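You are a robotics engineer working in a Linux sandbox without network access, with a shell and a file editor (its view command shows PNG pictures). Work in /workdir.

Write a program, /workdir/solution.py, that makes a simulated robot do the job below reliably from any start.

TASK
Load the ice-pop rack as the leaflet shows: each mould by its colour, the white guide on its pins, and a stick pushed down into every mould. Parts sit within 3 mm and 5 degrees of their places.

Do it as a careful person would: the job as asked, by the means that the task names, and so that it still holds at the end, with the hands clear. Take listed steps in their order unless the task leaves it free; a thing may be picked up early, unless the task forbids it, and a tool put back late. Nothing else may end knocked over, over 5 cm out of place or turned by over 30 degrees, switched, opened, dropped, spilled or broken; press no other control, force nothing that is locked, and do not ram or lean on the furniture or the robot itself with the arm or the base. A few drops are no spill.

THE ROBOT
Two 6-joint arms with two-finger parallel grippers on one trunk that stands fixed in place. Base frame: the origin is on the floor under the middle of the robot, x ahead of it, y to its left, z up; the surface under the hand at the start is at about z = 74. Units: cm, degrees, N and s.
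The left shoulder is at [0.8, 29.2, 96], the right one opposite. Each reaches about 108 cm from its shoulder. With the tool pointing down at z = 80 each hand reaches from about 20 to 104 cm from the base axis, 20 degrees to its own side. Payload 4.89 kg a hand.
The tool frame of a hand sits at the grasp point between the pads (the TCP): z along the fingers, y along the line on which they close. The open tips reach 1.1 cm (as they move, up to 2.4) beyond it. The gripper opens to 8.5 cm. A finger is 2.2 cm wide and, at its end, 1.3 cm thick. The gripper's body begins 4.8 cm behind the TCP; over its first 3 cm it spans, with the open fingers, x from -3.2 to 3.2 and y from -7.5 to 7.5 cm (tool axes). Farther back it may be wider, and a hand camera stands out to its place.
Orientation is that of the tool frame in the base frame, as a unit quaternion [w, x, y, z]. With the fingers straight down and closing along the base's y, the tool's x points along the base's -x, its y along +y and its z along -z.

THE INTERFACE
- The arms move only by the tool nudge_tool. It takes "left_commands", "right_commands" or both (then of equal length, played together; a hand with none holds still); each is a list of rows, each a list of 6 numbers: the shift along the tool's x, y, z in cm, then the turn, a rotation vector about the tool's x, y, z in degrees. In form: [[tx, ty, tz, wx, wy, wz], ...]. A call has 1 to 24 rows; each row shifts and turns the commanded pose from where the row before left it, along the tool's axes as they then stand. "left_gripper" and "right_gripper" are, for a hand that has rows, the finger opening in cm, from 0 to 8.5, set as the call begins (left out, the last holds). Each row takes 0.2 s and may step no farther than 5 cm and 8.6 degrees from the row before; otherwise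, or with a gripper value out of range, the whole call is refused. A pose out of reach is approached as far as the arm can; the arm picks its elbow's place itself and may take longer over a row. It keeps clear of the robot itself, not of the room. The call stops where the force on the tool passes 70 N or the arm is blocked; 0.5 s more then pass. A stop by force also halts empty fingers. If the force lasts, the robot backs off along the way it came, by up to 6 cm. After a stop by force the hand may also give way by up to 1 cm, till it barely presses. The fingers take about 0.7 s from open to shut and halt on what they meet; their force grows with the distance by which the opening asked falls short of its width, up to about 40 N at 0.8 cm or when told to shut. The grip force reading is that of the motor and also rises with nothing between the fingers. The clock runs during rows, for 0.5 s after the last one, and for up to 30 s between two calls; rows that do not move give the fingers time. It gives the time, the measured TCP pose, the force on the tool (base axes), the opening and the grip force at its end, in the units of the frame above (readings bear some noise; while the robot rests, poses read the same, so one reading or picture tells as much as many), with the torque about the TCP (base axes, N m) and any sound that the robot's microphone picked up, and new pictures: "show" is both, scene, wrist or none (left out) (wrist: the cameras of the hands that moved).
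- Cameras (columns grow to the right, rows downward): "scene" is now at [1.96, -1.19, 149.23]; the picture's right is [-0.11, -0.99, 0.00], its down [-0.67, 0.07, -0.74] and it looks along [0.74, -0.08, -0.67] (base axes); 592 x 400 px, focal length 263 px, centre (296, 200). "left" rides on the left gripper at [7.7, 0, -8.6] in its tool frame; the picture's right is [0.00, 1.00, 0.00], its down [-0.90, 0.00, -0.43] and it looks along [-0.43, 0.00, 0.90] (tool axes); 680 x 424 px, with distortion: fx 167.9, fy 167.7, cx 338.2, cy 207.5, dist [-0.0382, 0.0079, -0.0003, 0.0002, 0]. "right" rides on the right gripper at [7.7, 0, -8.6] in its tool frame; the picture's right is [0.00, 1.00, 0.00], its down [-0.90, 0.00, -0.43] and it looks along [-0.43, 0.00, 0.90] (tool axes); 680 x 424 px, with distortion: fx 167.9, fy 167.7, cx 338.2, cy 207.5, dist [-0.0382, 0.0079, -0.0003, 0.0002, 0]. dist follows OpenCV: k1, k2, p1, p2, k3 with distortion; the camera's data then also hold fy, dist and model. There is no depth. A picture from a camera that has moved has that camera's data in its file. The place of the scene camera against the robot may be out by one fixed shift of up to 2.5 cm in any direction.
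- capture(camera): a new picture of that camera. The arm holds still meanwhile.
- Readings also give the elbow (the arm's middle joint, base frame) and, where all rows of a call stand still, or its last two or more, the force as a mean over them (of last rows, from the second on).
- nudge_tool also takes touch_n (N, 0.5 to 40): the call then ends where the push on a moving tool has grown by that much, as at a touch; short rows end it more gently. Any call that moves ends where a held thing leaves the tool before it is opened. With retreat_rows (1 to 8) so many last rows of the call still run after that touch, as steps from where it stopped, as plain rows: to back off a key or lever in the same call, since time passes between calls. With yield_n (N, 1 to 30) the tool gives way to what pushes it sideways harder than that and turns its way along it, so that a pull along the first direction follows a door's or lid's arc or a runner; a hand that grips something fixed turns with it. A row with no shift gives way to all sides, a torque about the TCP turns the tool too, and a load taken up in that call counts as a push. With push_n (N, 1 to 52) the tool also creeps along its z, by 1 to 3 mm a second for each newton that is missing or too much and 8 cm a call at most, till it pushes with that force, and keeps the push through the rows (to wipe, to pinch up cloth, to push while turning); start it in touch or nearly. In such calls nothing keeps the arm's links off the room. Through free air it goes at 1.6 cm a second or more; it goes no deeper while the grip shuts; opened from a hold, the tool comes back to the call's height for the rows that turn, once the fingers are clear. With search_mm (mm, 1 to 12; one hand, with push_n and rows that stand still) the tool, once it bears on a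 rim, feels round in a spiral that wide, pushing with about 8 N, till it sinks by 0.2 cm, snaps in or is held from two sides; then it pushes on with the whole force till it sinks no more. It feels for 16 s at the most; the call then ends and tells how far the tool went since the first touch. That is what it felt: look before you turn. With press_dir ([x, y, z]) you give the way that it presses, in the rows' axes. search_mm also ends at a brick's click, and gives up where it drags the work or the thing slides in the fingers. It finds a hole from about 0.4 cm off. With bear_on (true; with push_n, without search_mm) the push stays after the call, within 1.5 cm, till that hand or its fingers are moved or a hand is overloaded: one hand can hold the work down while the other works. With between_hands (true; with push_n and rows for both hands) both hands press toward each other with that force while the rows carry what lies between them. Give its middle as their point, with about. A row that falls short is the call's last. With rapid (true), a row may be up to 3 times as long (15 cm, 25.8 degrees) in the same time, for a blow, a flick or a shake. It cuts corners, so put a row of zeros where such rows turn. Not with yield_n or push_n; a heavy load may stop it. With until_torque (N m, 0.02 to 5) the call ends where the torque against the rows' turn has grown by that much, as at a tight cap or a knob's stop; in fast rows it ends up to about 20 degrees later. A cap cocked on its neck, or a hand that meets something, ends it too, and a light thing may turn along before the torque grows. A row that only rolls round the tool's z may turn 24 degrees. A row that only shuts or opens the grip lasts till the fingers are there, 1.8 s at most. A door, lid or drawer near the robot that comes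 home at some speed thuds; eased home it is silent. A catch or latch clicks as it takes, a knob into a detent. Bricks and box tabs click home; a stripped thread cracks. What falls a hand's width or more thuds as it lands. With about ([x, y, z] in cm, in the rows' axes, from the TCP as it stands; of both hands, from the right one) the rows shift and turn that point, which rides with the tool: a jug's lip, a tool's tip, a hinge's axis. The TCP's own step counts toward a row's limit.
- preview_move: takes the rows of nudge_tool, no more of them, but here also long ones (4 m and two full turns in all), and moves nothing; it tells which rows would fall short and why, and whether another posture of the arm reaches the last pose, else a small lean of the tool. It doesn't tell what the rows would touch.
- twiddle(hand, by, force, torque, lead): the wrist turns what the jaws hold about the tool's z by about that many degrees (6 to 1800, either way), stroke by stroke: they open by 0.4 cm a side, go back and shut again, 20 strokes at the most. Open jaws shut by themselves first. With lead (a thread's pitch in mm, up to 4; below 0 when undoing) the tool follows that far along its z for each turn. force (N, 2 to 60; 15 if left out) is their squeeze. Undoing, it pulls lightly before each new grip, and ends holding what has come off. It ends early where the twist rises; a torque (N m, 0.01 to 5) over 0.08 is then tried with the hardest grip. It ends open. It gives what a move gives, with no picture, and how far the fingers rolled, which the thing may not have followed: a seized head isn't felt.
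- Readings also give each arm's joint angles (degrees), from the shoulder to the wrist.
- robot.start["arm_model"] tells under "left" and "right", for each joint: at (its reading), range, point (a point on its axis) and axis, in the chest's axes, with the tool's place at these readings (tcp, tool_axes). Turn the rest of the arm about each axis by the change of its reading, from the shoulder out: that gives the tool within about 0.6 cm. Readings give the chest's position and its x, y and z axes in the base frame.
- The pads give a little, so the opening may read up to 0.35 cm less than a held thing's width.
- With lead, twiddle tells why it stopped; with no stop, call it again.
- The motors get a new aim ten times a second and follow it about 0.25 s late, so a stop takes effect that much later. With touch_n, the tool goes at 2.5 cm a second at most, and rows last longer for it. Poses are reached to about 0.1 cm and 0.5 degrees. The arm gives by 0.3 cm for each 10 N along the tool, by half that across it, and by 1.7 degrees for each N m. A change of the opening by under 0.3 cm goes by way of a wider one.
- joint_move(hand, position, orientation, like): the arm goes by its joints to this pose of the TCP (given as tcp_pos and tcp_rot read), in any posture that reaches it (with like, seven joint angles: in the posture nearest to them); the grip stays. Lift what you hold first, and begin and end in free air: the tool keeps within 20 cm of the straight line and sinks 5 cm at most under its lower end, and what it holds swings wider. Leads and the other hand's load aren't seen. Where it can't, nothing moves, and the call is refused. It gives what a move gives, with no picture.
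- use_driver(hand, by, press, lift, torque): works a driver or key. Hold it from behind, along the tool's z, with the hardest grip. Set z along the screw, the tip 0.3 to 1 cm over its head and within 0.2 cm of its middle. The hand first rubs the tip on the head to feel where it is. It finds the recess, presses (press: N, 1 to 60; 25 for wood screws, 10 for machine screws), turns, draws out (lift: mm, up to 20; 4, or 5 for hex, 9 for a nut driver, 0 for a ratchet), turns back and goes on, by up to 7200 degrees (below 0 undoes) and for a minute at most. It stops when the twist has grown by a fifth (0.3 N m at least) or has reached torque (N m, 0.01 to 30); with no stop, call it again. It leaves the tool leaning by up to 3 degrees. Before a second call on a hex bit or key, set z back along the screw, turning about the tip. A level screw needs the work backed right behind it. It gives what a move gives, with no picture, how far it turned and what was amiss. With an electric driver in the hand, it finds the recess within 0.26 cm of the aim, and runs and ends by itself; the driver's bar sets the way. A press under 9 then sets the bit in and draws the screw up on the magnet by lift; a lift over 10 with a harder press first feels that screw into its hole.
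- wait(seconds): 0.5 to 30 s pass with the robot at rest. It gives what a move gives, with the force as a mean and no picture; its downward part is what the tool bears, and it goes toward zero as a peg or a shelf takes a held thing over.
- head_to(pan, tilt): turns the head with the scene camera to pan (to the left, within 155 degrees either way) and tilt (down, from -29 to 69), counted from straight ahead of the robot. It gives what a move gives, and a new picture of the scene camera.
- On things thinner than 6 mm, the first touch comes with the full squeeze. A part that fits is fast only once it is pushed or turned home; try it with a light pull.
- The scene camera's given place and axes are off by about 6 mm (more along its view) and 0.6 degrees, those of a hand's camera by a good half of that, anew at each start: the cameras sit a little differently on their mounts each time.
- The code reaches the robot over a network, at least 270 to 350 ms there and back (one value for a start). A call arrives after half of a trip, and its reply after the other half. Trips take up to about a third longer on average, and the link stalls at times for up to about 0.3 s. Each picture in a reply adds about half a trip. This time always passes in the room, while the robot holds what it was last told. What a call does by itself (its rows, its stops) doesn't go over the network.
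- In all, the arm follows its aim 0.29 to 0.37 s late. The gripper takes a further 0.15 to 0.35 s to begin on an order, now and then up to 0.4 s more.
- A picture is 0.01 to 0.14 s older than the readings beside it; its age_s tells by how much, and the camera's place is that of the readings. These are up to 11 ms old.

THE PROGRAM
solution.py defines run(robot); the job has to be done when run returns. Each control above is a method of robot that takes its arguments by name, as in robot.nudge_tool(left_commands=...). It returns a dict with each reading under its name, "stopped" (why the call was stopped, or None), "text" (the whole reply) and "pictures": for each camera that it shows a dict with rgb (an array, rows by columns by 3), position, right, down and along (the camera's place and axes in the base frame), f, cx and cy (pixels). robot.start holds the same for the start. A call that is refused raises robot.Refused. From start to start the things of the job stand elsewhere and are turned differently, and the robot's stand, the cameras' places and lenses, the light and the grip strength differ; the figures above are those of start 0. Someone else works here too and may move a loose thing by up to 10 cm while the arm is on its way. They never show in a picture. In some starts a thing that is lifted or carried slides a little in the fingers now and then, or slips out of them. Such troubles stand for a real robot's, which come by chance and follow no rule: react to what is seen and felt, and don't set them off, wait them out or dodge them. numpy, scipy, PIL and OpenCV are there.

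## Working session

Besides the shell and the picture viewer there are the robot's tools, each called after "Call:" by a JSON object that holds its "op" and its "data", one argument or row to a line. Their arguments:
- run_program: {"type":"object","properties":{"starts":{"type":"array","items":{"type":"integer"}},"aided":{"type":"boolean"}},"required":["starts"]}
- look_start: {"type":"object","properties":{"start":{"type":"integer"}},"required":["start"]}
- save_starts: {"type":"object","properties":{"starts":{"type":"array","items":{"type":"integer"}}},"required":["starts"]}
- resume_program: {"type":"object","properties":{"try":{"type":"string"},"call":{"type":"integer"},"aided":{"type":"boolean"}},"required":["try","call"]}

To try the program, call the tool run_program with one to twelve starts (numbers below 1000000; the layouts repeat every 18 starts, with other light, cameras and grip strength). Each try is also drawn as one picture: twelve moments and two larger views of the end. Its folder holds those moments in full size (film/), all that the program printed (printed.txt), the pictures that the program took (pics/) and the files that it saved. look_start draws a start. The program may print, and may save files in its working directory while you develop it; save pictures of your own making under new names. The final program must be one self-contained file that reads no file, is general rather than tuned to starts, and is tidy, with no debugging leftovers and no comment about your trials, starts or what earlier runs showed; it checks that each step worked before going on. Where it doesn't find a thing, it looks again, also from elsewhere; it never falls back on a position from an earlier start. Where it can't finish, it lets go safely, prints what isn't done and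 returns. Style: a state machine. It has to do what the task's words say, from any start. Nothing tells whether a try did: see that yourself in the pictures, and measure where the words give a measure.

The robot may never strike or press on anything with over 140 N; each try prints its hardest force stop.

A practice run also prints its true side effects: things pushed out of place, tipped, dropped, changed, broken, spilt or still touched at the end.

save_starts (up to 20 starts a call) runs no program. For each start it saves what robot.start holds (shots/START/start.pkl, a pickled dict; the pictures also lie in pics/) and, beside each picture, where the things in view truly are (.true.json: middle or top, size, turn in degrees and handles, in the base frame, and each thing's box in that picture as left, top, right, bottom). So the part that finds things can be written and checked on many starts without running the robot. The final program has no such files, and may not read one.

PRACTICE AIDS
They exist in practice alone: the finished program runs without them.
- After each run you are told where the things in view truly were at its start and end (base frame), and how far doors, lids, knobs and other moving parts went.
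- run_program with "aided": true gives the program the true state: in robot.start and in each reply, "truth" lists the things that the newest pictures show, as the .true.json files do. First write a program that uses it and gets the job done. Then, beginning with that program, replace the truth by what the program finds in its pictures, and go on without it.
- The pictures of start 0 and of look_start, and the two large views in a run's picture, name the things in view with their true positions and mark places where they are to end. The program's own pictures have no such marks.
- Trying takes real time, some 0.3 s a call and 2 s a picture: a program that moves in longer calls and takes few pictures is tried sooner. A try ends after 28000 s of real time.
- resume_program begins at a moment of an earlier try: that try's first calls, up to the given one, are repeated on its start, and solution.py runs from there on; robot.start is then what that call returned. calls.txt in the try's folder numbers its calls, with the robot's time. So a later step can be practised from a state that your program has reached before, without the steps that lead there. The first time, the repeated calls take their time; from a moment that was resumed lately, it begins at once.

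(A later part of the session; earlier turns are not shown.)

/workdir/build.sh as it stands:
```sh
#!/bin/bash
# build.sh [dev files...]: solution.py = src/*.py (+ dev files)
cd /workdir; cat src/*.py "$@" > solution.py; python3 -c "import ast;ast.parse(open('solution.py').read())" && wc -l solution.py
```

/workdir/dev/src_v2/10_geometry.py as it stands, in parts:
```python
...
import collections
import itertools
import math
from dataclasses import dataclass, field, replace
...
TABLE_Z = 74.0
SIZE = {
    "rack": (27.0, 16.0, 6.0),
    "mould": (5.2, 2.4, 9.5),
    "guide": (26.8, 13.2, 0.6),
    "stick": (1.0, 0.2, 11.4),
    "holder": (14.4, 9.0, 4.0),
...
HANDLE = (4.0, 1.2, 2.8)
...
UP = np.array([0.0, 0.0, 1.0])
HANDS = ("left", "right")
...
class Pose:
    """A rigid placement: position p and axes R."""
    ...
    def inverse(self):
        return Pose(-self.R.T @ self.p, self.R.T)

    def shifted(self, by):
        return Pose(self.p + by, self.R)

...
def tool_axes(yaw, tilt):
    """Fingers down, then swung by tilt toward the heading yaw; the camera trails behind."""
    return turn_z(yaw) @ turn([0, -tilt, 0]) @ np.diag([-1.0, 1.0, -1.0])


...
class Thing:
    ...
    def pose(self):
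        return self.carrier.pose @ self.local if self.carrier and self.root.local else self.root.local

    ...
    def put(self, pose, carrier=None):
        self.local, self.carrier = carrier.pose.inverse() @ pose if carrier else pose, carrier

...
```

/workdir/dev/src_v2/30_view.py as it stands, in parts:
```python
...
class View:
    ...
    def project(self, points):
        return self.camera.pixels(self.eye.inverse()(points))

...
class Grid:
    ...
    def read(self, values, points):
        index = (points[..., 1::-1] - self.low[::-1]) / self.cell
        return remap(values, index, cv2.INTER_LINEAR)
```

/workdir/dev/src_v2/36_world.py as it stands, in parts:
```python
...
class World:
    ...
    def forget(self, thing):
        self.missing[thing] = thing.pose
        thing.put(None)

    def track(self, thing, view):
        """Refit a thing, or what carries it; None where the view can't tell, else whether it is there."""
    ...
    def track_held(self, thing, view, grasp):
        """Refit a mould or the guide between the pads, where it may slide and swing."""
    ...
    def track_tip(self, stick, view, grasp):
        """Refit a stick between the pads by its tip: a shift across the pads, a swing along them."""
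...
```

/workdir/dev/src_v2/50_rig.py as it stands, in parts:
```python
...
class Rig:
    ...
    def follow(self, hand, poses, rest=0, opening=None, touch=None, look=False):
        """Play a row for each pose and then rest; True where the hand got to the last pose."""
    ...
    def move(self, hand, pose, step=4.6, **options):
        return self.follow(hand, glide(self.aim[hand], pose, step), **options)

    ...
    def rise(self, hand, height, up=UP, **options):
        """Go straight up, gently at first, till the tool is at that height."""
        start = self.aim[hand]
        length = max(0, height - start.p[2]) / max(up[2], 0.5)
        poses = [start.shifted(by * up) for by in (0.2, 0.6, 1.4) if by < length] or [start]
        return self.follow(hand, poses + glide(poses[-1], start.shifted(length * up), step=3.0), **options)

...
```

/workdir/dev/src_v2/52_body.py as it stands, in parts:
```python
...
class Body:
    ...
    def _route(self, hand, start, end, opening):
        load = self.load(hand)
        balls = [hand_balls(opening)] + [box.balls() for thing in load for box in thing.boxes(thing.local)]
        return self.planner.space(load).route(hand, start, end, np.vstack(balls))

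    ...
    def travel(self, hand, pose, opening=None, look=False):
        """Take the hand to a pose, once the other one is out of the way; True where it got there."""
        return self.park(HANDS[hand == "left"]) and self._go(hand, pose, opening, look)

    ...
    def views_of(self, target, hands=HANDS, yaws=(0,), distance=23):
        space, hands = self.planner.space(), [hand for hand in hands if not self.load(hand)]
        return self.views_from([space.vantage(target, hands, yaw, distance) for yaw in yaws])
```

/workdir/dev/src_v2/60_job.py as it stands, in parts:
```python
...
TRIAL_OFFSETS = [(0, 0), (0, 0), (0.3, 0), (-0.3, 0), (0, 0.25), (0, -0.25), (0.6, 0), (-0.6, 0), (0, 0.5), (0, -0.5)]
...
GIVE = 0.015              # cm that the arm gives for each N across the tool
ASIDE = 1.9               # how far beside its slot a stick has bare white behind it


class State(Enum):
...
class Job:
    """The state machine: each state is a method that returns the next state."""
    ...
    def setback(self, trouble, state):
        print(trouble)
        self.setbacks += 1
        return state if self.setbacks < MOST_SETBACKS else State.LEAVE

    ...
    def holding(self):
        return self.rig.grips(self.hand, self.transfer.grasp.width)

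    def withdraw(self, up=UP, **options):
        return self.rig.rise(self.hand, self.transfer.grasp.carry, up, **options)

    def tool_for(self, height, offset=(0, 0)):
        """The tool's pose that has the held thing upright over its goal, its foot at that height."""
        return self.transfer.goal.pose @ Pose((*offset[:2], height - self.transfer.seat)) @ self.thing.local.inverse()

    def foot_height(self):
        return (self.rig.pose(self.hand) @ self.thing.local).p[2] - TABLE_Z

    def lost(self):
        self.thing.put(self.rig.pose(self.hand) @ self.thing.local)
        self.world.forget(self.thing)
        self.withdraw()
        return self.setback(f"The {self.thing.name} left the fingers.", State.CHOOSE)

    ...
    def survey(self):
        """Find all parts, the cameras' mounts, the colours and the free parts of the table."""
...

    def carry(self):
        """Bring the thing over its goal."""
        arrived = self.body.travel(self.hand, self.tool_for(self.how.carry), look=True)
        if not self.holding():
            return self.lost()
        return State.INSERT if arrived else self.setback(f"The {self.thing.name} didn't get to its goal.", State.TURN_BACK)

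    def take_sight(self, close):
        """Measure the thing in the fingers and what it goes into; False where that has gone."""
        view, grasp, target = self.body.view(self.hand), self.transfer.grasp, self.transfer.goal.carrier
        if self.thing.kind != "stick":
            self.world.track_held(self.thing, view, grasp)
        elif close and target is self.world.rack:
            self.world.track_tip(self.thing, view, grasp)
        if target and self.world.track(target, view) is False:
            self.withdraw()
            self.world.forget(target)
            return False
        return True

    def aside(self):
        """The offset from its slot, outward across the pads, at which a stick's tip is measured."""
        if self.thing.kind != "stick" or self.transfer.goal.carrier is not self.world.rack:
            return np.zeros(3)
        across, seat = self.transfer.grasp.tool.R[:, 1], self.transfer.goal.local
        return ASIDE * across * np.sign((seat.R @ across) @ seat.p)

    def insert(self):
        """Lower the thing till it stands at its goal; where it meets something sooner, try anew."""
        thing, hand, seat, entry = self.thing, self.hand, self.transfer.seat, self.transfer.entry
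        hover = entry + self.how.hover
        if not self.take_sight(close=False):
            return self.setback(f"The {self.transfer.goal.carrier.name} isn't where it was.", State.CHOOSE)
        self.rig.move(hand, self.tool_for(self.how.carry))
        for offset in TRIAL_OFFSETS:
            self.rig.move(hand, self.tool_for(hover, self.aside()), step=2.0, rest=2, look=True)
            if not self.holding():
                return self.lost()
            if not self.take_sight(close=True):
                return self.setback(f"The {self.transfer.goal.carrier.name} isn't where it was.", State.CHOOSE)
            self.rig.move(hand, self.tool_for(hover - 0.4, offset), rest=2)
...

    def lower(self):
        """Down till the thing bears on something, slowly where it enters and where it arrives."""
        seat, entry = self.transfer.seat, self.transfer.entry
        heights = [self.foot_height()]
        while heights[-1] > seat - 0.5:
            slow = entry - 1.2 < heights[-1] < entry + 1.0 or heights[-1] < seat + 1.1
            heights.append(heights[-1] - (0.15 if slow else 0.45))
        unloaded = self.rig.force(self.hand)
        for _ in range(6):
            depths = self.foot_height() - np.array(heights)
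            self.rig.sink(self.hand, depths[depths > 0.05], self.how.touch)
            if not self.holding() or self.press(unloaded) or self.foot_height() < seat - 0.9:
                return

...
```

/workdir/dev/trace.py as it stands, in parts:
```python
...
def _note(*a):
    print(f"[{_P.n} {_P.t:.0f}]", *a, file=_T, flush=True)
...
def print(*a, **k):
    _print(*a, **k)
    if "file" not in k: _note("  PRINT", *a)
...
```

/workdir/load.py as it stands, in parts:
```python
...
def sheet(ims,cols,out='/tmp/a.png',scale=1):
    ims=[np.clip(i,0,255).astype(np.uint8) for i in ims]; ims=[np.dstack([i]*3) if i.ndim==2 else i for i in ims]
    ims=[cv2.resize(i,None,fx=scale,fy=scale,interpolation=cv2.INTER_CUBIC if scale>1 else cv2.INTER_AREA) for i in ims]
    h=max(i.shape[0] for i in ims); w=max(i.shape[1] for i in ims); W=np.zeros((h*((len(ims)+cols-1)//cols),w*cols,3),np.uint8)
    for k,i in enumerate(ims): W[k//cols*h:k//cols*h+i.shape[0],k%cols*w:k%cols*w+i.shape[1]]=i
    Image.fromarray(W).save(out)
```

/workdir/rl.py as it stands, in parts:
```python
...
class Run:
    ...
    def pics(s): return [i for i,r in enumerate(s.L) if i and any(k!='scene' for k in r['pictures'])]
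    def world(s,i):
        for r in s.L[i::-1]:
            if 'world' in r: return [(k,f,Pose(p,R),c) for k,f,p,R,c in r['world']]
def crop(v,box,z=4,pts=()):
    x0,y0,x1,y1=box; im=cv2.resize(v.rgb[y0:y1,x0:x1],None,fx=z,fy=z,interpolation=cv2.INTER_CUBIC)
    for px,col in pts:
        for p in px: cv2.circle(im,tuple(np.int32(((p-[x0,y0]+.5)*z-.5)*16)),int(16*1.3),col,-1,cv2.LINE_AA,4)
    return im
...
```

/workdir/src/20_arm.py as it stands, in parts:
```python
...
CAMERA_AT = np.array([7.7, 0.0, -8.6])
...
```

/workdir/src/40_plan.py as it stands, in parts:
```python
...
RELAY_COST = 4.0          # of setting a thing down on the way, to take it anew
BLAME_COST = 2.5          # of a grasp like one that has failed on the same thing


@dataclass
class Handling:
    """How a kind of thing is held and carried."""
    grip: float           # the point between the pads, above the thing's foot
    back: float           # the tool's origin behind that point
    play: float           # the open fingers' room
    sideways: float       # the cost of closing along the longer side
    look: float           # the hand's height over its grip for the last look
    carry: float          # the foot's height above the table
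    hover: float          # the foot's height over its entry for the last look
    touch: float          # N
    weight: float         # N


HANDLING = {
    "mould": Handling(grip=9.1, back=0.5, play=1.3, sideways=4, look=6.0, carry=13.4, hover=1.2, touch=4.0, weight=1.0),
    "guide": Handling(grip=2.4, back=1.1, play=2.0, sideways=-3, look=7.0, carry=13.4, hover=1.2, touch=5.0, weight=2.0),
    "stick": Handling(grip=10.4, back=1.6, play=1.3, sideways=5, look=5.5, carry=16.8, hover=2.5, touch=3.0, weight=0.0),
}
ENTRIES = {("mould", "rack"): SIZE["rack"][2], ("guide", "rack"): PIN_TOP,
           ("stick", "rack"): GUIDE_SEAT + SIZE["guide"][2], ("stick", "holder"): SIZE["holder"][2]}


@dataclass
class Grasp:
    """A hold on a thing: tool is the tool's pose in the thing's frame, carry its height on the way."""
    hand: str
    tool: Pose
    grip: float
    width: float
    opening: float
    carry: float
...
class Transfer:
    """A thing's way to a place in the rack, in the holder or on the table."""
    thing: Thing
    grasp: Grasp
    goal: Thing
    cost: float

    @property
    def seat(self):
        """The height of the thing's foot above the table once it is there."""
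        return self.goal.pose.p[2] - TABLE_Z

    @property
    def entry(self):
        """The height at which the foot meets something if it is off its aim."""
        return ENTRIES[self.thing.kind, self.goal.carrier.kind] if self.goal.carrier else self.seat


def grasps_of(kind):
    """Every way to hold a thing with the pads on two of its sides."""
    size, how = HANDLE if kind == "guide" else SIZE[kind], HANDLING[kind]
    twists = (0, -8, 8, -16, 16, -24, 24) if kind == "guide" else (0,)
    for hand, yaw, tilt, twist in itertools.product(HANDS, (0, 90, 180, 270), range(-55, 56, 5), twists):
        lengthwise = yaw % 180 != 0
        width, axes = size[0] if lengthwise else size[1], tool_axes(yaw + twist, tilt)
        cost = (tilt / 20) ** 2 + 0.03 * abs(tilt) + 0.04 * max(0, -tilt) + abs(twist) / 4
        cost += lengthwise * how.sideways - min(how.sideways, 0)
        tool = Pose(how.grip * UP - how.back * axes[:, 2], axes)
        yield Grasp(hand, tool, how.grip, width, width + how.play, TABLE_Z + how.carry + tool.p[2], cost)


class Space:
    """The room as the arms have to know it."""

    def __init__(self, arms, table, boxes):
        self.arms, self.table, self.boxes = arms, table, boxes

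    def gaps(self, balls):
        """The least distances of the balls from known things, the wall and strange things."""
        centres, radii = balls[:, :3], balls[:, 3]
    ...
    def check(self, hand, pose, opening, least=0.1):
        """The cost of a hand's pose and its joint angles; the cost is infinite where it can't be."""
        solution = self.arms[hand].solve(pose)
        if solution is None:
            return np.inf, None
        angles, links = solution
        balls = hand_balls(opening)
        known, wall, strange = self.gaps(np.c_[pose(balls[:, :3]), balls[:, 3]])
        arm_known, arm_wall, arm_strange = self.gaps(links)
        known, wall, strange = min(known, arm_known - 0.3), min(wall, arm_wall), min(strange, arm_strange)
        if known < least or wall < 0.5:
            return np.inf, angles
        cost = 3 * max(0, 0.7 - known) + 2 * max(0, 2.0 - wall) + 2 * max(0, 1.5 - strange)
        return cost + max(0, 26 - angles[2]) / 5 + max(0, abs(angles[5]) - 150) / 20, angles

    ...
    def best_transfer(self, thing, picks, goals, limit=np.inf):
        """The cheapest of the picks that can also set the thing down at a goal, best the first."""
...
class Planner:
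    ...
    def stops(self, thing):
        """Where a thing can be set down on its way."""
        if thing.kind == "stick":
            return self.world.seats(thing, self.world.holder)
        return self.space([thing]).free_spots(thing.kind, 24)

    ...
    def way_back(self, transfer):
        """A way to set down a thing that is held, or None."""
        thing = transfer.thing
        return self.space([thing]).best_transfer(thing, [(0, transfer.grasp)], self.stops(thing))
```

View /tmp/a.png

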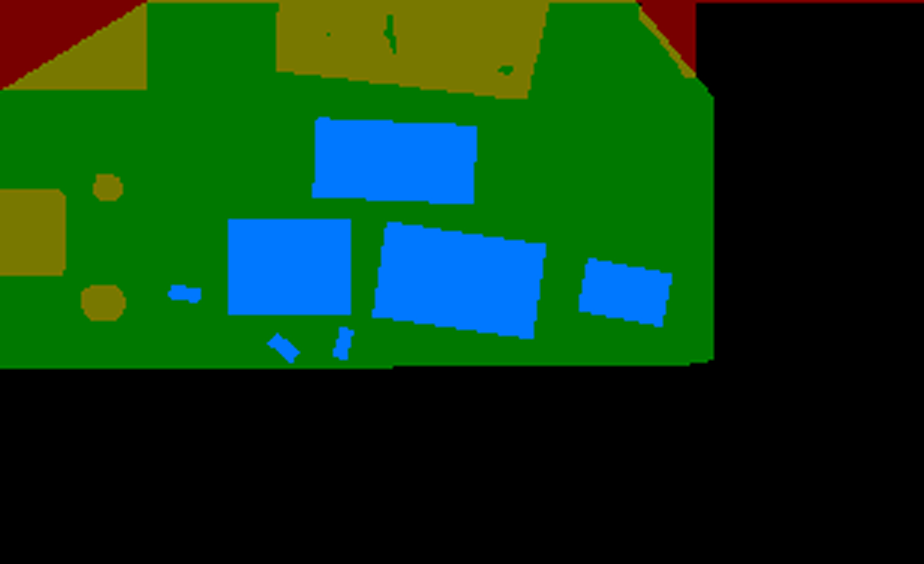

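```bash
cd /workdir && python3 - <<'EOF'
p='src/40_plan.py'; s=open(p).read()
a=s.index('@dataclass\nclass Handling'); b=s.index('ENTRIES =')
s=s[:a]+'''@dataclass
class Hold:
    """A family of grasps: one for each hand, side, tilt and twist."""
    grip: float           # the point between the pads, above the thing's foot
    back: float           # the tool's origin behind that point
    cost: float = 0.0
    tilts: tuple = tuple(range(-55, 56, 5))
    twists: tuple = (0,)


@dataclass
class Handling:
    """How a kind of thing is held and carried."""
    holds: tuple
    play: float           # the open fingers' room
    sideways: float       # the cost of closing along the longer side
    look: float           # the hand's height over its grip for the last look
    carry: float          # the foot's height above the table
    hover: float          # the foot's height over its entry for the last look
    touch: float          # N
    weight: float         # N


FAR_TILTS = tuple(side * tilt for side in (-1, 1) for tilt in np.arange(30, 51, 2.5))
HANDLING = {
    "mould": Handling((Hold(9.1, 0.5),), play=1.3, sideways=4, look=6.0, carry=13.4, hover=1.2, touch=4.0, weight=1.0),
    "guide": Handling((Hold(2.4, 1.1, twists=(0, -8, 8, -16, 16)), Hold(2.6, 1.6, 1.5, FAR_TILTS, range(-24, 25, 8))),
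                      play=2.0, sideways=-3, look=7.0, carry=13.4, hover=1.2, touch=5.0, weight=2.0),
    "stick": Handling((Hold(10.4, 1.6),), play=1.3, sideways=5, look=5.5, carry=16.8, hover=2.2, touch=3.0, weight=0.0),
}
'''+s[b:]
a=s.index('def grasps_of'); b=s.index('class Space:')
s=s[:a]+'''@functools.cache
def grasps_of(kind):
    """Every way to hold a thing with the pads on two of its sides."""
    size, how, grasps = HANDLE if kind == "guide" else SIZE[kind], HANDLING[kind], []
    for hold in how.holds:
        for hand, yaw, tilt, twist in itertools.product(HANDS, (0, 90, 180, 270), hold.tilts, hold.twists):
            lengthwise = yaw % 180 != 0
            width, axes = size[0] if lengthwise else size[1], tool_axes(yaw + twist, tilt)
            cost = hold.cost + (tilt / 20) ** 2 + 0.03 * abs(tilt) + 0.04 * max(0, -tilt) + abs(twist) / 6
            cost += lengthwise * how.sideways - min(how.sideways, 0)
            tool = Pose(hold.grip * UP - hold.back * axes[:, 2], axes)
            if lengthwise or not twist:
                grasps.append(Grasp(hand, tool, hold.grip, width, width + how.play, TABLE_Z + how.carry + tool.p[2], cost))
    return grasps


'''+s[b:]
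s=s.replace("cost = 3 * max(0, 0.7 - known) +","cost = 3 * max(0, 0.7 - known) + 8 * max(0, 0.5 - bulk) +")
s=s.replace("if known < least or wall < 0.5:","if known < least or wall < 0.5:")
open(p,'w').write(s)
p='src/10_geometry.py'; s=open(p).read()
s=s.replace('import itertools\n','import functools\nimport itertools\n')
open(p,'w').write(s)
p='src/40_plan.py'; s=open(p).read()
s=s.replace("cost = 3 * max(0, 0.7 - known) + 8 * max(0, 0.5 - bulk) +","cost = 3 * max(0, 0.7 - known) +")
open(p,'w').write(s)
EOF
python3 t30.py 3;  python3 t30.py 14 | head -20; C=20 python3 tplan2.py 3 14
```

```text
now
   right tilt -40 yaw -175 g9.6 v3.7 hand [ 0.9 46.3 10.7] arm [ 2.1 20.2 19.4] bend 19 j6 -171
   right tilt -42 yaw 177 g9.0 v5.0 hand [ 0.5 46.8 11.3] arm [ 2.6 21.4 20.3] bend 15 j6 -164
   right tilt -42 yaw -175 g10.3 v3.3 hand [ 0.5 46.3 10.7] arm [ 1.4 20.3 19.9] bend 23 j6 -171
   right tilt -40 yaw -175 g8.1 v5.5 hand [ 0.4 46.4 10.4] arm [ 1.9 20.2 19.1] bend 16 j6 -171
   right tilt -45 yaw 177 g9.7 vinf hand [-0.  46.8 11.3] arm [ 1.8 21.5 20.8] bend 18 j6 -164
   right tilt -45 yaw -175 g11.0 vinf hand [-0.  46.3 10.7] arm [ 0.8 20.3 20.5] bend 25 j6 -172
   left tilt -42 yaw 153 g13.0 vinf hand [ 0.5 48.6 10.3] arm [ 0.1 55.1 15.5] bend 17 j6 172
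later
   left tilt -42 yaw 153 g13.0 v4.4 hand [ 1.2 48.6 10.3] arm [ 4.5 55.1 15.5] bend 17 j6 172
   left tilt -45 yaw 153 g13.7 v3.2 hand [ 0.8 48.6 10.3] arm [ 4.  55.4 15.4] bend 20 j6 172
   right tilt -40 yaw -175 g9.6 vinf hand [-0.  46.3 10.7] arm [ 0.4 20.2 19.4] bend 19 j6 -171
   left tilt 42 yaw -27 g11.3 vinf hand [-0.3 48.6 10.3] arm [ 4.5 55.1 15.5] bend 17 j6 -8
   left tilt 48 yaw -19 g11.2 vinf hand [-0.3 47.9 10.8] arm [ 2.1 53.9 17.3] bend 22 j6 -1
   left tilt 45 yaw -19 g10.6 vinf hand [-0.3 47.9 10.8] arm [ 2.8 53.8 17.3] bend 19 j6 -1
   left tilt 42 yaw -19 g10.0 vinf hand [-0.3 47.9 10.8] arm [ 3.4 53.6 17.3] bend 15 j6 -1
[array([102., -10.]), array([102., -16.]), array([102.,  -4.]), array([102.,   2.]), array([102., -22.]), array([100., -28.]), array([102.,   8.]), array([100., -34.]), array([102.,  14.]), array([102.,  20.]), array([102.,  26.])]
now
   right tilt -30 yaw 175 g7.2 v3.0 hand [ 1.8 35.9  9.2] arm [ 3.1 18.5 17.8] bend 23 j6 -169
   right tilt -30 yaw -161 g8.5 v1.7 hand [ 1.8 34.7  9.3] arm [ 3.2 15.9 17. ] bend 28 j6 168
   right tilt -30 yaw -153 g9.9 v1.2 hand [ 1.8 34.4  9.4] arm [ 3.1 15.1 16.5] bend 27 j6 159
   right tilt -32 yaw 175 g7.7 v1.7 hand [ 1.7 35.9  9.8] arm [ 2.1 18.6 18.5] bend 27 j6 -169
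   right tilt -32 yaw -161 g9.1 v1.3 hand [ 1.7 34.6  9.9] arm [ 2.4 15.8 17.6] bend 32 j6 168
   right tilt -32 yaw 167 g9.1 v2.5 hand [ 1.7 36.3  9.8] arm [ 2.2 19.5 18.4] bend 22 j6 -161
   right tilt -32 yaw -153 g10.4 v0.7 hand [ 1.7 34.2  9.9] arm [ 2.2 14.9 17.1] bend 31 j6 160
later
   right tilt -30 yaw 175 g7.2 v3.0 hand [ 1.8 35.9  9.2] arm [ 3.1 18.5 17.8] bend 23 j6 -169
   right tilt -30 yaw -161 g8.5 v1.7 hand [ 1.8 34.7  9.3] arm [ 3.2 15.9 17. ] bend 28 j6 168
   right tilt -30 yaw -153 g9.9 v1.2 hand [ 1.8 34.4  9.4] arm [ 3.1 15.1 16.5] bend 27 j6 159
   right tilt -32 yaw -153 g10.4 v0.7 hand [ 1.7 34.2  9.9] arm [ 2.2 14.9 17.1] bend 31 j6 160
   right tilt -32 yaw -161 g9.1 v1.3 hand [ 1.7 34.6  9.9] arm [ 2.4 15.8 17.6] bend 32 j6 168
   right tilt -32 yaw 167 g9.1 v2.5 hand [ 1.3 36.3  9.8] arm [ 2.2 19.5 18.4] bend 22 j6 -161
   right tilt -32 yaw 175 g7.7 v1.7 hand [ 1.3 35.9  9.8] arm [ 2.1 18.6 18.5] bend 27 j6 -169
[array([104., -18.]), array([104., -24.]), array([104., -30.]), array([104., -36.])]
3 g:lL-45/156=26.2>>[102.  14.][35,5] g:lL30/-8=3.2[35,9] 11.5
14 p:lF-0/-0=4.0>>[78.  0.][12,8] g:rL-30/168=10.8[32,6] 8.8
```

```bash
cd /workdir && python3 - <<'EOF'
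p='src/40_plan.py'; s=open(p).read()
s=s.replace('''    goal: Thing
    cost: float

''','''    goal: Thing
    cost: float
    tries: int = 0

    def tool_for(self, height, offset=(0, 0)):
        """The tool's pose that has the held thing upright over its goal, its foot at that height."""
        return self.goal.pose @ Pose((*offset, height - self.seat)) @ self.thing.local.inverse()

''')
s+='''
    def lookout(self, transfer):
        """Where a thing is carried to: over its goal or, a stick, to where it has bare white behind its tip."""
        thing, grasp, rack = transfer.thing, transfer.grasp, self.world.rack
        tool = transfer.tool_for(HANDLING[thing.kind].carry)
        if thing.kind != "stick" or transfer.goal.carrier is not rack:
            return tool
        eye, tip, space = tool(CAMERA_AT), tool(thing.local.p), self.space([thing])
        behind = eye + (tip - eye) * (eye[2] - TABLE_Z - transfer.entry) / (eye[2] - tip[2])
        poses = [tool.shifted(rack.pose((x, 0, transfer.entry)) - behind) for x in (-BARE_X, BARE_X)]
        return min(poses, key=lambda pose: space.check(grasp.hand, pose, grasp.width)[0] + math.dist(pose.p, tool.p) / 5)
'''
s=s.replace('''BLAME_COST = 2.5          # of a grasp like one that has failed on the same thing
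''','''BLAME_COST = 2.5          # of a grasp like one that has failed on the same thing
BARE_X = 6.3              # where the guide is bare, between its handle and its outer slots
''')
s=s.replace('''        return self.space([thing]).best_transfer(thing, [(0, transfer.grasp)], self.stops(thing))''','''        return self.space([thing]).best_transfer(thing, [(0, transfer.grasp)], self.stops(thing))''')
open(p,'w').write(s)

p='src/60_job.py'; s=open(p).read()
s=s.replace('''ASIDE = 1.9               # how far beside its slot a stick has bare white behind it
''','')
a=s.index('    def tool_for'); b=s.index('    def foot_height'); s=s[:a]+s[b:]
a=s.index('    def carry(self)'); b=s.index('    def lower(self)')
s=s[:a]+'''    def carry(self):
        """Bring the thing near its goal, and measure both."""
        arrived = self.body.travel(self.hand, self.planner.lookout(self.transfer), look=True)
        if not self.holding():
            return self.lost()
        if not arrived:
            return self.setback(f"The {self.thing.name} didn't get to its goal.", State.TURN_BACK)
        return self.take_sight() or State.INSERT

    def take_sight(self):
        """Measure the thing in the fingers and what it goes into; gives the next state where that has gone."""
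        view, grasp, target = self.body.view(self.hand), self.transfer.grasp, self.transfer.goal.carrier
        if self.thing.kind != "stick":
            self.world.track_held(self.thing, view, grasp)
        elif target is self.world.rack:
            self.world.track_tip(self.thing, view, grasp)
        if target and self.world.track(target, view) is False:
            self.withdraw()
            self.world.forget(target)
            return self.setback(f"The {target.name} isn't where it was.", State.CHOOSE)
        return None

    def insert(self):
        """Lower the thing till it stands at its goal; where it meets something sooner, draw back and try anew."""
        thing, hand, transfer = self.thing, self.hand, self.transfer
        hover, thin = transfer.entry + self.how.hover, thing.kind == "stick"
        self.rig.move(hand, transfer.tool_for(self.how.carry), step=3.0)
        self.rig.move(hand, transfer.tool_for(hover), step=2.0, rest=2, look=True)
        trouble = self.lost() if not self.holding() else None if thin else self.take_sight()
        if trouble:
            return trouble
        self.rig.move(hand, transfer.tool_for(hover - 0.4, TRIAL_OFFSETS[transfer.tries]), rest=2)
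        self.lower()
        if not self.holding():
            return self.lost()
        height = self.foot_height()
        if height < transfer.seat + (2.2 if thin else 0.5):
            return State.RELEASE
        print(f"The {thing.name} stopped {height - transfer.seat:.1f} cm above its place.")
        if thin and 0.3 < abs(height - transfer.entry) < 2.0:
            thing.local = thing.local @ Pose((transfer.entry - height) * UP)
        self.withdraw()
        transfer.tries += 1
        if transfer.tries < len(TRIAL_OFFSETS):
            return State.CARRY
        return self.setback(f"The {thing.name} didn't go into its place.", State.TURN_BACK)

'''+s[b:]
open(p,'w').write(s)
EOF
grep -n "stopped 1.4" -B12 -A8 runs/013_start19/trace.txt | cut -c1-230;  grep -n "stopped 7.9" -B5 -A6 runs/013_start19/trace.txt | cut -c1-200
```

```text
19-[33 125] RELEASE -> CHOOSE cpu 0.1 
20-[33 125] CHOOSE -> APPROACH cpu 0.7 mamey mould at [69.22  6.66 73.95] left w2.4 tilt -0 yaw 86 cost 0.0 goal rack [8.25 3.4  0.7 ]
21-[35 134]   track mamey mould True 1.00/63 d[-0.   -0.   -0.   -0.    0.   -0.03] err [ 0.02 -0.04  0.  ] lean 0.0/0 dyaw -0.0
22-[36 136]   track mamey mould True 0.89/63 d[-0.03  0.    0.   -0.   -0.   -0.31] err [ 0.02 -0.06  0.  ] lean 0.0/0 dyaw -0.3
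23-[36 136] APPROACH -> GRASP cpu 0.2 
24-[42 151] GRASP -> CARRY cpu 0.0 
25-[43 154] CARRY -> INSERT cpu 0.1 
26-[43 154]   track_held mamey mould True 0.94/48 d[-0.06  0.02  0.04  0.14  0.14  0.17] err [-0.09  0.02  0.06] lean 0.1/0 dyaw -0.1 local [0.04 0.04 9.53]
27-[43 154]   track rack True 0.98/152 d[-0.01 -0.04 -0.   -0.   -0.    0.03] err [-0.01  0.03 -0.  ] lean 0.0/0 dyaw 0.4
28-[45 158]   track_held mamey mould True 0.92/49 d[-0.02 -0.02 -0.01 -0.1  -0.16  0.17] err [-0.08  0.01 -0.01] lean 0.1/0 dyaw -0.5 local [0.03 0.   9.54]
29-[45 158]   track rack True 0.99/115 d[ 0.01  0.03 -0.   -0.   -0.   -0.01] err [-0.05  0.04 -0.  ] lean 0.0/0 dyaw 0.4
30-[49 169]   press True 2.07->2.07 [ 0.1 -0.1  3.6] [-0.7  0.8  7.1]
31:[49 169]   PRINT The mamey mould stopped 1.4 cm above its place.
32-[51 172]   track_held mamey mould True 0.43/47 d[-0.12 -0.    0.09  0.1   2.45  0.  ] 0.92/50 d[ 0.19 -0.02 -0.24  0.09 -2.27 -0.15] err [-0.09 -0.05 -0.  ] lean 0.2/0 dyaw -0.1 local [ 0.06  0.01 10.9 ]
33-[51 172]   track rack True 0.99/112 d[-0.06 -0.02 -0.   -0.    0.    0.02] err [-0.02 -0.02 -0.  ] lean 0.0/0 dyaw 0.4
34-[56 187]   press True 0.73->0.72 [-0.7  0.5  3.8] [-1.1  0.9  7.2]
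35-[56 187] INSERT -> RELEASE cpu 2.4 
36-[58 193]   stands mamey mould True 0.98/63 d[-0.22 -0.05  0.26  0.04  1.21 -0.21] err [-0.01  0.   -0.05] lean 0.0/0 dyaw 0.4
37-[58 193] RELEASE -> CHOOSE cpu 0.1 
38-[58 193] CHOOSE -> APPROACH cpu 0.7 lime mould at [84.19 -2.26 74.47] right w2.4 tilt 5 yaw 0 cost 0.2 goal rack [ 2.75 -3.4   0.7 ]
39-[60 202]   track lime mould True 1.00/63 d[-0.07  0.02 -0.   -0.    0.   -0.48] err [-0.08  0.06  0.02] lean 0.0/0 dyaw -0.3
167-[230 655] CARRY -> INSERT cpu 0.0 
168-[230 655]   track rack True 0.99/118 d[ 0.    0.01  0.   -0.    0.    0.04] err [-0.13  0.03 -0.  ] lean 0.0/0 dyaw 0.3
169-[232 659]   track_tip stick True err [-0.24  0.02  1.23] lean 3.1/0 dyaw 0.2 local [ 3.27  0.   11.46]
170-[232 659]   track rack True 0.98/123 d[ 0.03 -0.    0.   -0.    0.    0.03] err [-0.13  0.05 -0.  ] lean 0.0/0 dyaw 0.3
171-[236 666]   press True 11.96->11.95 [-0.4  0.4  2.5] [-1.1  0.2  5.5]
172:[236 666]   PRINT The stick stopped 7.9 cm above its place.
173-[238 669]   track_tip stick True err [-0.01  0.04  0.06] lean 3.2/3 dyaw 0.3 local [ 3.04  0.04 12.72]
174-[238 669]   track rack True 0.98/122 d[-0.    0.02  0.   -0.    0.    0.01] err [-0.15  0.05 -0.  ] lean 0.0/0 dyaw 0.3
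175-[242 682]   press True 4.06->4.06 [-0.3 -0.   3.9]
176-[242 682] INSERT -> RELEASE cpu 0.4 
177-[244 687]   stands stick None err [ 0.03  0.06 -0.  ] lean 0.0/0 dyaw 0.3
178-[244 687] RELEASE -> CHOOSE cpu 0.0 
```

```bash
cd /workdir && tail -12 runs/013_start22/trace.txt | cut -c1-200; python3 - <<'EOF'
exec(open('rl.py').read())
ims=[]
for run in ('013_start22','012_start12'):
    R=Run(run)
    for i in R.pics()[-3:]:
        v=R.view(i); t=[t for t in v.truth if 'mould' in t['name'] and t['tilt']>5]; print(t[:1])
        c=v.project(np.array(t[0]['centre'])).astype(int) if t else np.array([340,212]); x,y=np.clip(c-[75,55],0,[530,314])
        ims.append(crop(v,(x,y,x+150,y+110),3))
sheet(ims,3)
EOF
```

```text
[69 232]   track lime mould True 1.00/63 d[-0.04  0.02 -0.    0.   -0.   -1.33] err [0.04 0.01 0.01] lean 0.0/0 dyaw -0.5
[70 235]   track lime mould True 0.87/63 d[ 0.05 -0.02  0.    0.   -0.    0.06] err [0.03 0.07 0.01] lean 0.0/0 dyaw -0.5
[70 235] APPROACH -> GRASP cpu 0.1 
[76 248]   STOP stopped in row 11 (left hand): the held thing left the tool; [] [95.98  9.42 96.97] F [ 0.  -0.1  0.3] 0.0
[78 251]   PRINT The lime mould left the fingers.
[78 251] GRASP -> CHOOSE cpu 0.0 
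[78 251] CHOOSE -> SEARCH cpu 0.0 
[83 272]   find lime mould False 0.45/31 d[-0.29  0.61 -0.32  0.    0.   -1.38] 0.67/42 d[-0.2  -0.11 -0.11  0.    0.   11.59] 
[83 272]   PRINT The lime mould wasn't found again.
[83 272] SEARCH -> LEAVE cpu 1.2 
[84 277]   PRINT Not in the rack: lime mould, pineapple mould, hibiscus mould, pineapple mould, hibiscus mould, guide, stick, stick, stick, stick, stick, stick, stick, stick
[84 277] LEAVE -> DONE cpu 0.0 
[{'name': 'lime mould', 'centre': [103.1, 2.8, 75.1], 'size': [2.4, 5.2, 9.5], 'yaw': -69.0, 'tilt': 89, 'foot_top_z': [73.8, 76.4]}]
[{'name': 'lime mould', 'centre': [103.1, 2.8, 75.1], 'size': [2.4, 5.2, 9.5], 'yaw': -69.0, 'tilt': 89, 'foot_top_z': [73.8, 76.4]}]
[{'name': 'lime mould', 'centre': [103.1, 2.8, 75.1], 'size': [2.4, 5.2, 9.5], 'yaw': -69.0, 'tilt': 89, 'foot_top_z': [73.8, 76.4]}]
[{'name': 'lime mould', 'centre': [62.8, 5.0, 78.3], 'size': [2.4, 5.2, 9.5], 'yaw': 153.0, 'tilt': 89, 'foot_top_z': [77.0, 79.6]}]
[{'name': 'lime mould', 'centre': [62.8, 5.0, 78.3], 'size': [2.4, 5.2, 9.5], 'yaw': 153.0, 'tilt': 89, 'foot_top_z': [77.0, 79.6]}]
[{'name': 'lime mould', 'centre': [62.8, 5.0, 78.3], 'size': [2.4, 5.2, 9.5], 'yaw': 153.0, 'tilt': 89, 'foot_top_z': [77.0, 79.6]}]
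```

View /tmp/a.png

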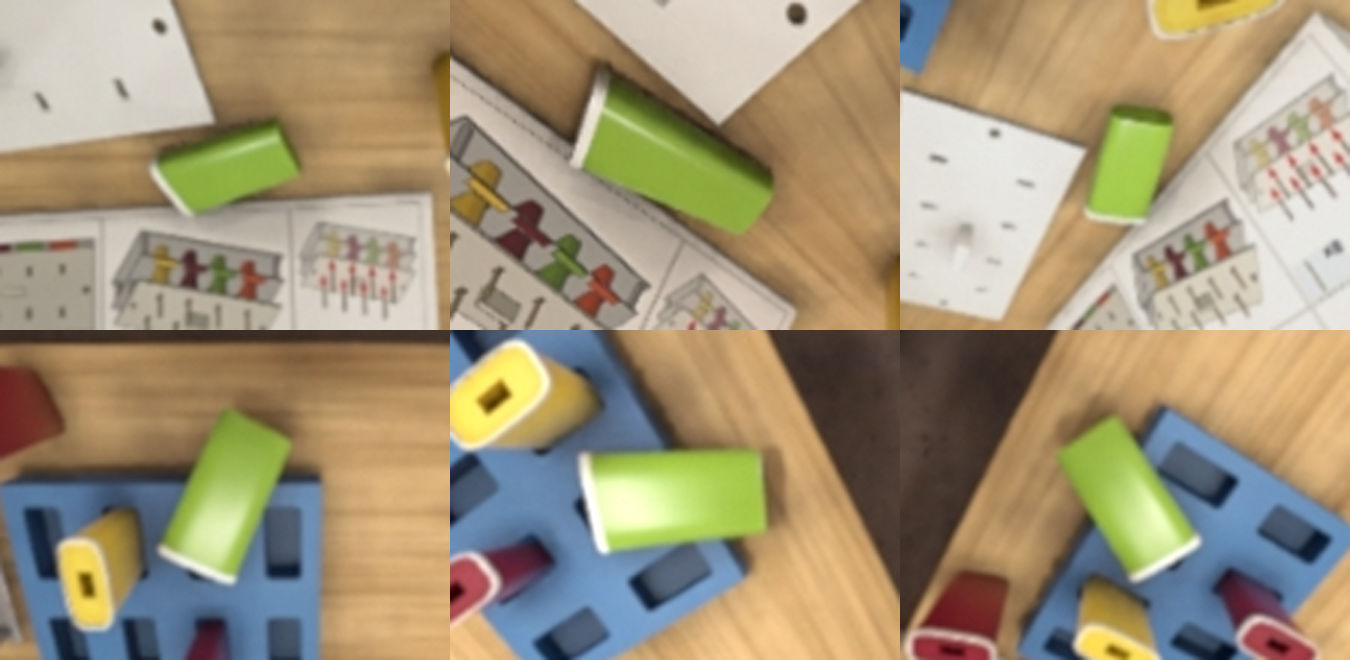

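```bash
cd /workdir && cat > dev/drop.py <<'EOF'

# ---- experiment: let things go at random moments and photograph where they land
_job_run = Job.run
def _drop_run(self):
    rng = np.random.default_rng(int(abs(self.rig.pose("left").p.sum() * 1000 + self.body.cameras["left"].focal[0] * 1000)))
    self.survey(); w = self.world
    kinds = ("stick",) if rng.random() < 0.5 else ("mould", "guide")
    gone = []
    steps_left = w.steps_left
    w.steps_left = lambda: [s for s in ([t for t in step if t not in gone] for step in steps_left()) if s]
    state = State.CHOOSE
    while state is not State.DONE:
        if state is State.SEARCH:
            for t in list(w.missing):
                gone.append(t); last = w.missing.pop(t)
                self.body.views_of(last.p * [1, 1, 0] + (TABLE_Z + 4) * UP, yaws=(0, 60, -60), distance=28)
                _LOG[-1]["dropped"] = (t.kind, t.flavour, last.p); _note("DROPPED", t.name, last.p)
                if t.kind == "guide": return
            state = State.CHOOSE
        if state is State.CARRY and self.thing.kind in kinds:
            h, end = self.hand, self.planner.lookout(self.transfer)
            route = self.body._route(h, self.rig.aim[h], end, self.transfer.grasp.width) or []
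            k = int(np.clip(rng.uniform(-0.5, 1.2), 0, 1) * len(route))
            if k: self.rig.follow(h, route[:k])
            here = self.rig.pose(h) @ self.thing.local
            self.rig.follow(h, route[k:k + 3], rest=2, opening=self.transfer.grasp.width + 0.5)
            self.thing.put(here); w.forget(self.thing); self.rig.rise(h, self.rig.aim[h].p[2] + 3)
            state = State.CHOOSE
        state = getattr(self, state.value)()
Job.run = _drop_run
EOF
./build.sh dev/trace.py dev/drop.py
```

```text
1781 solution.py
```

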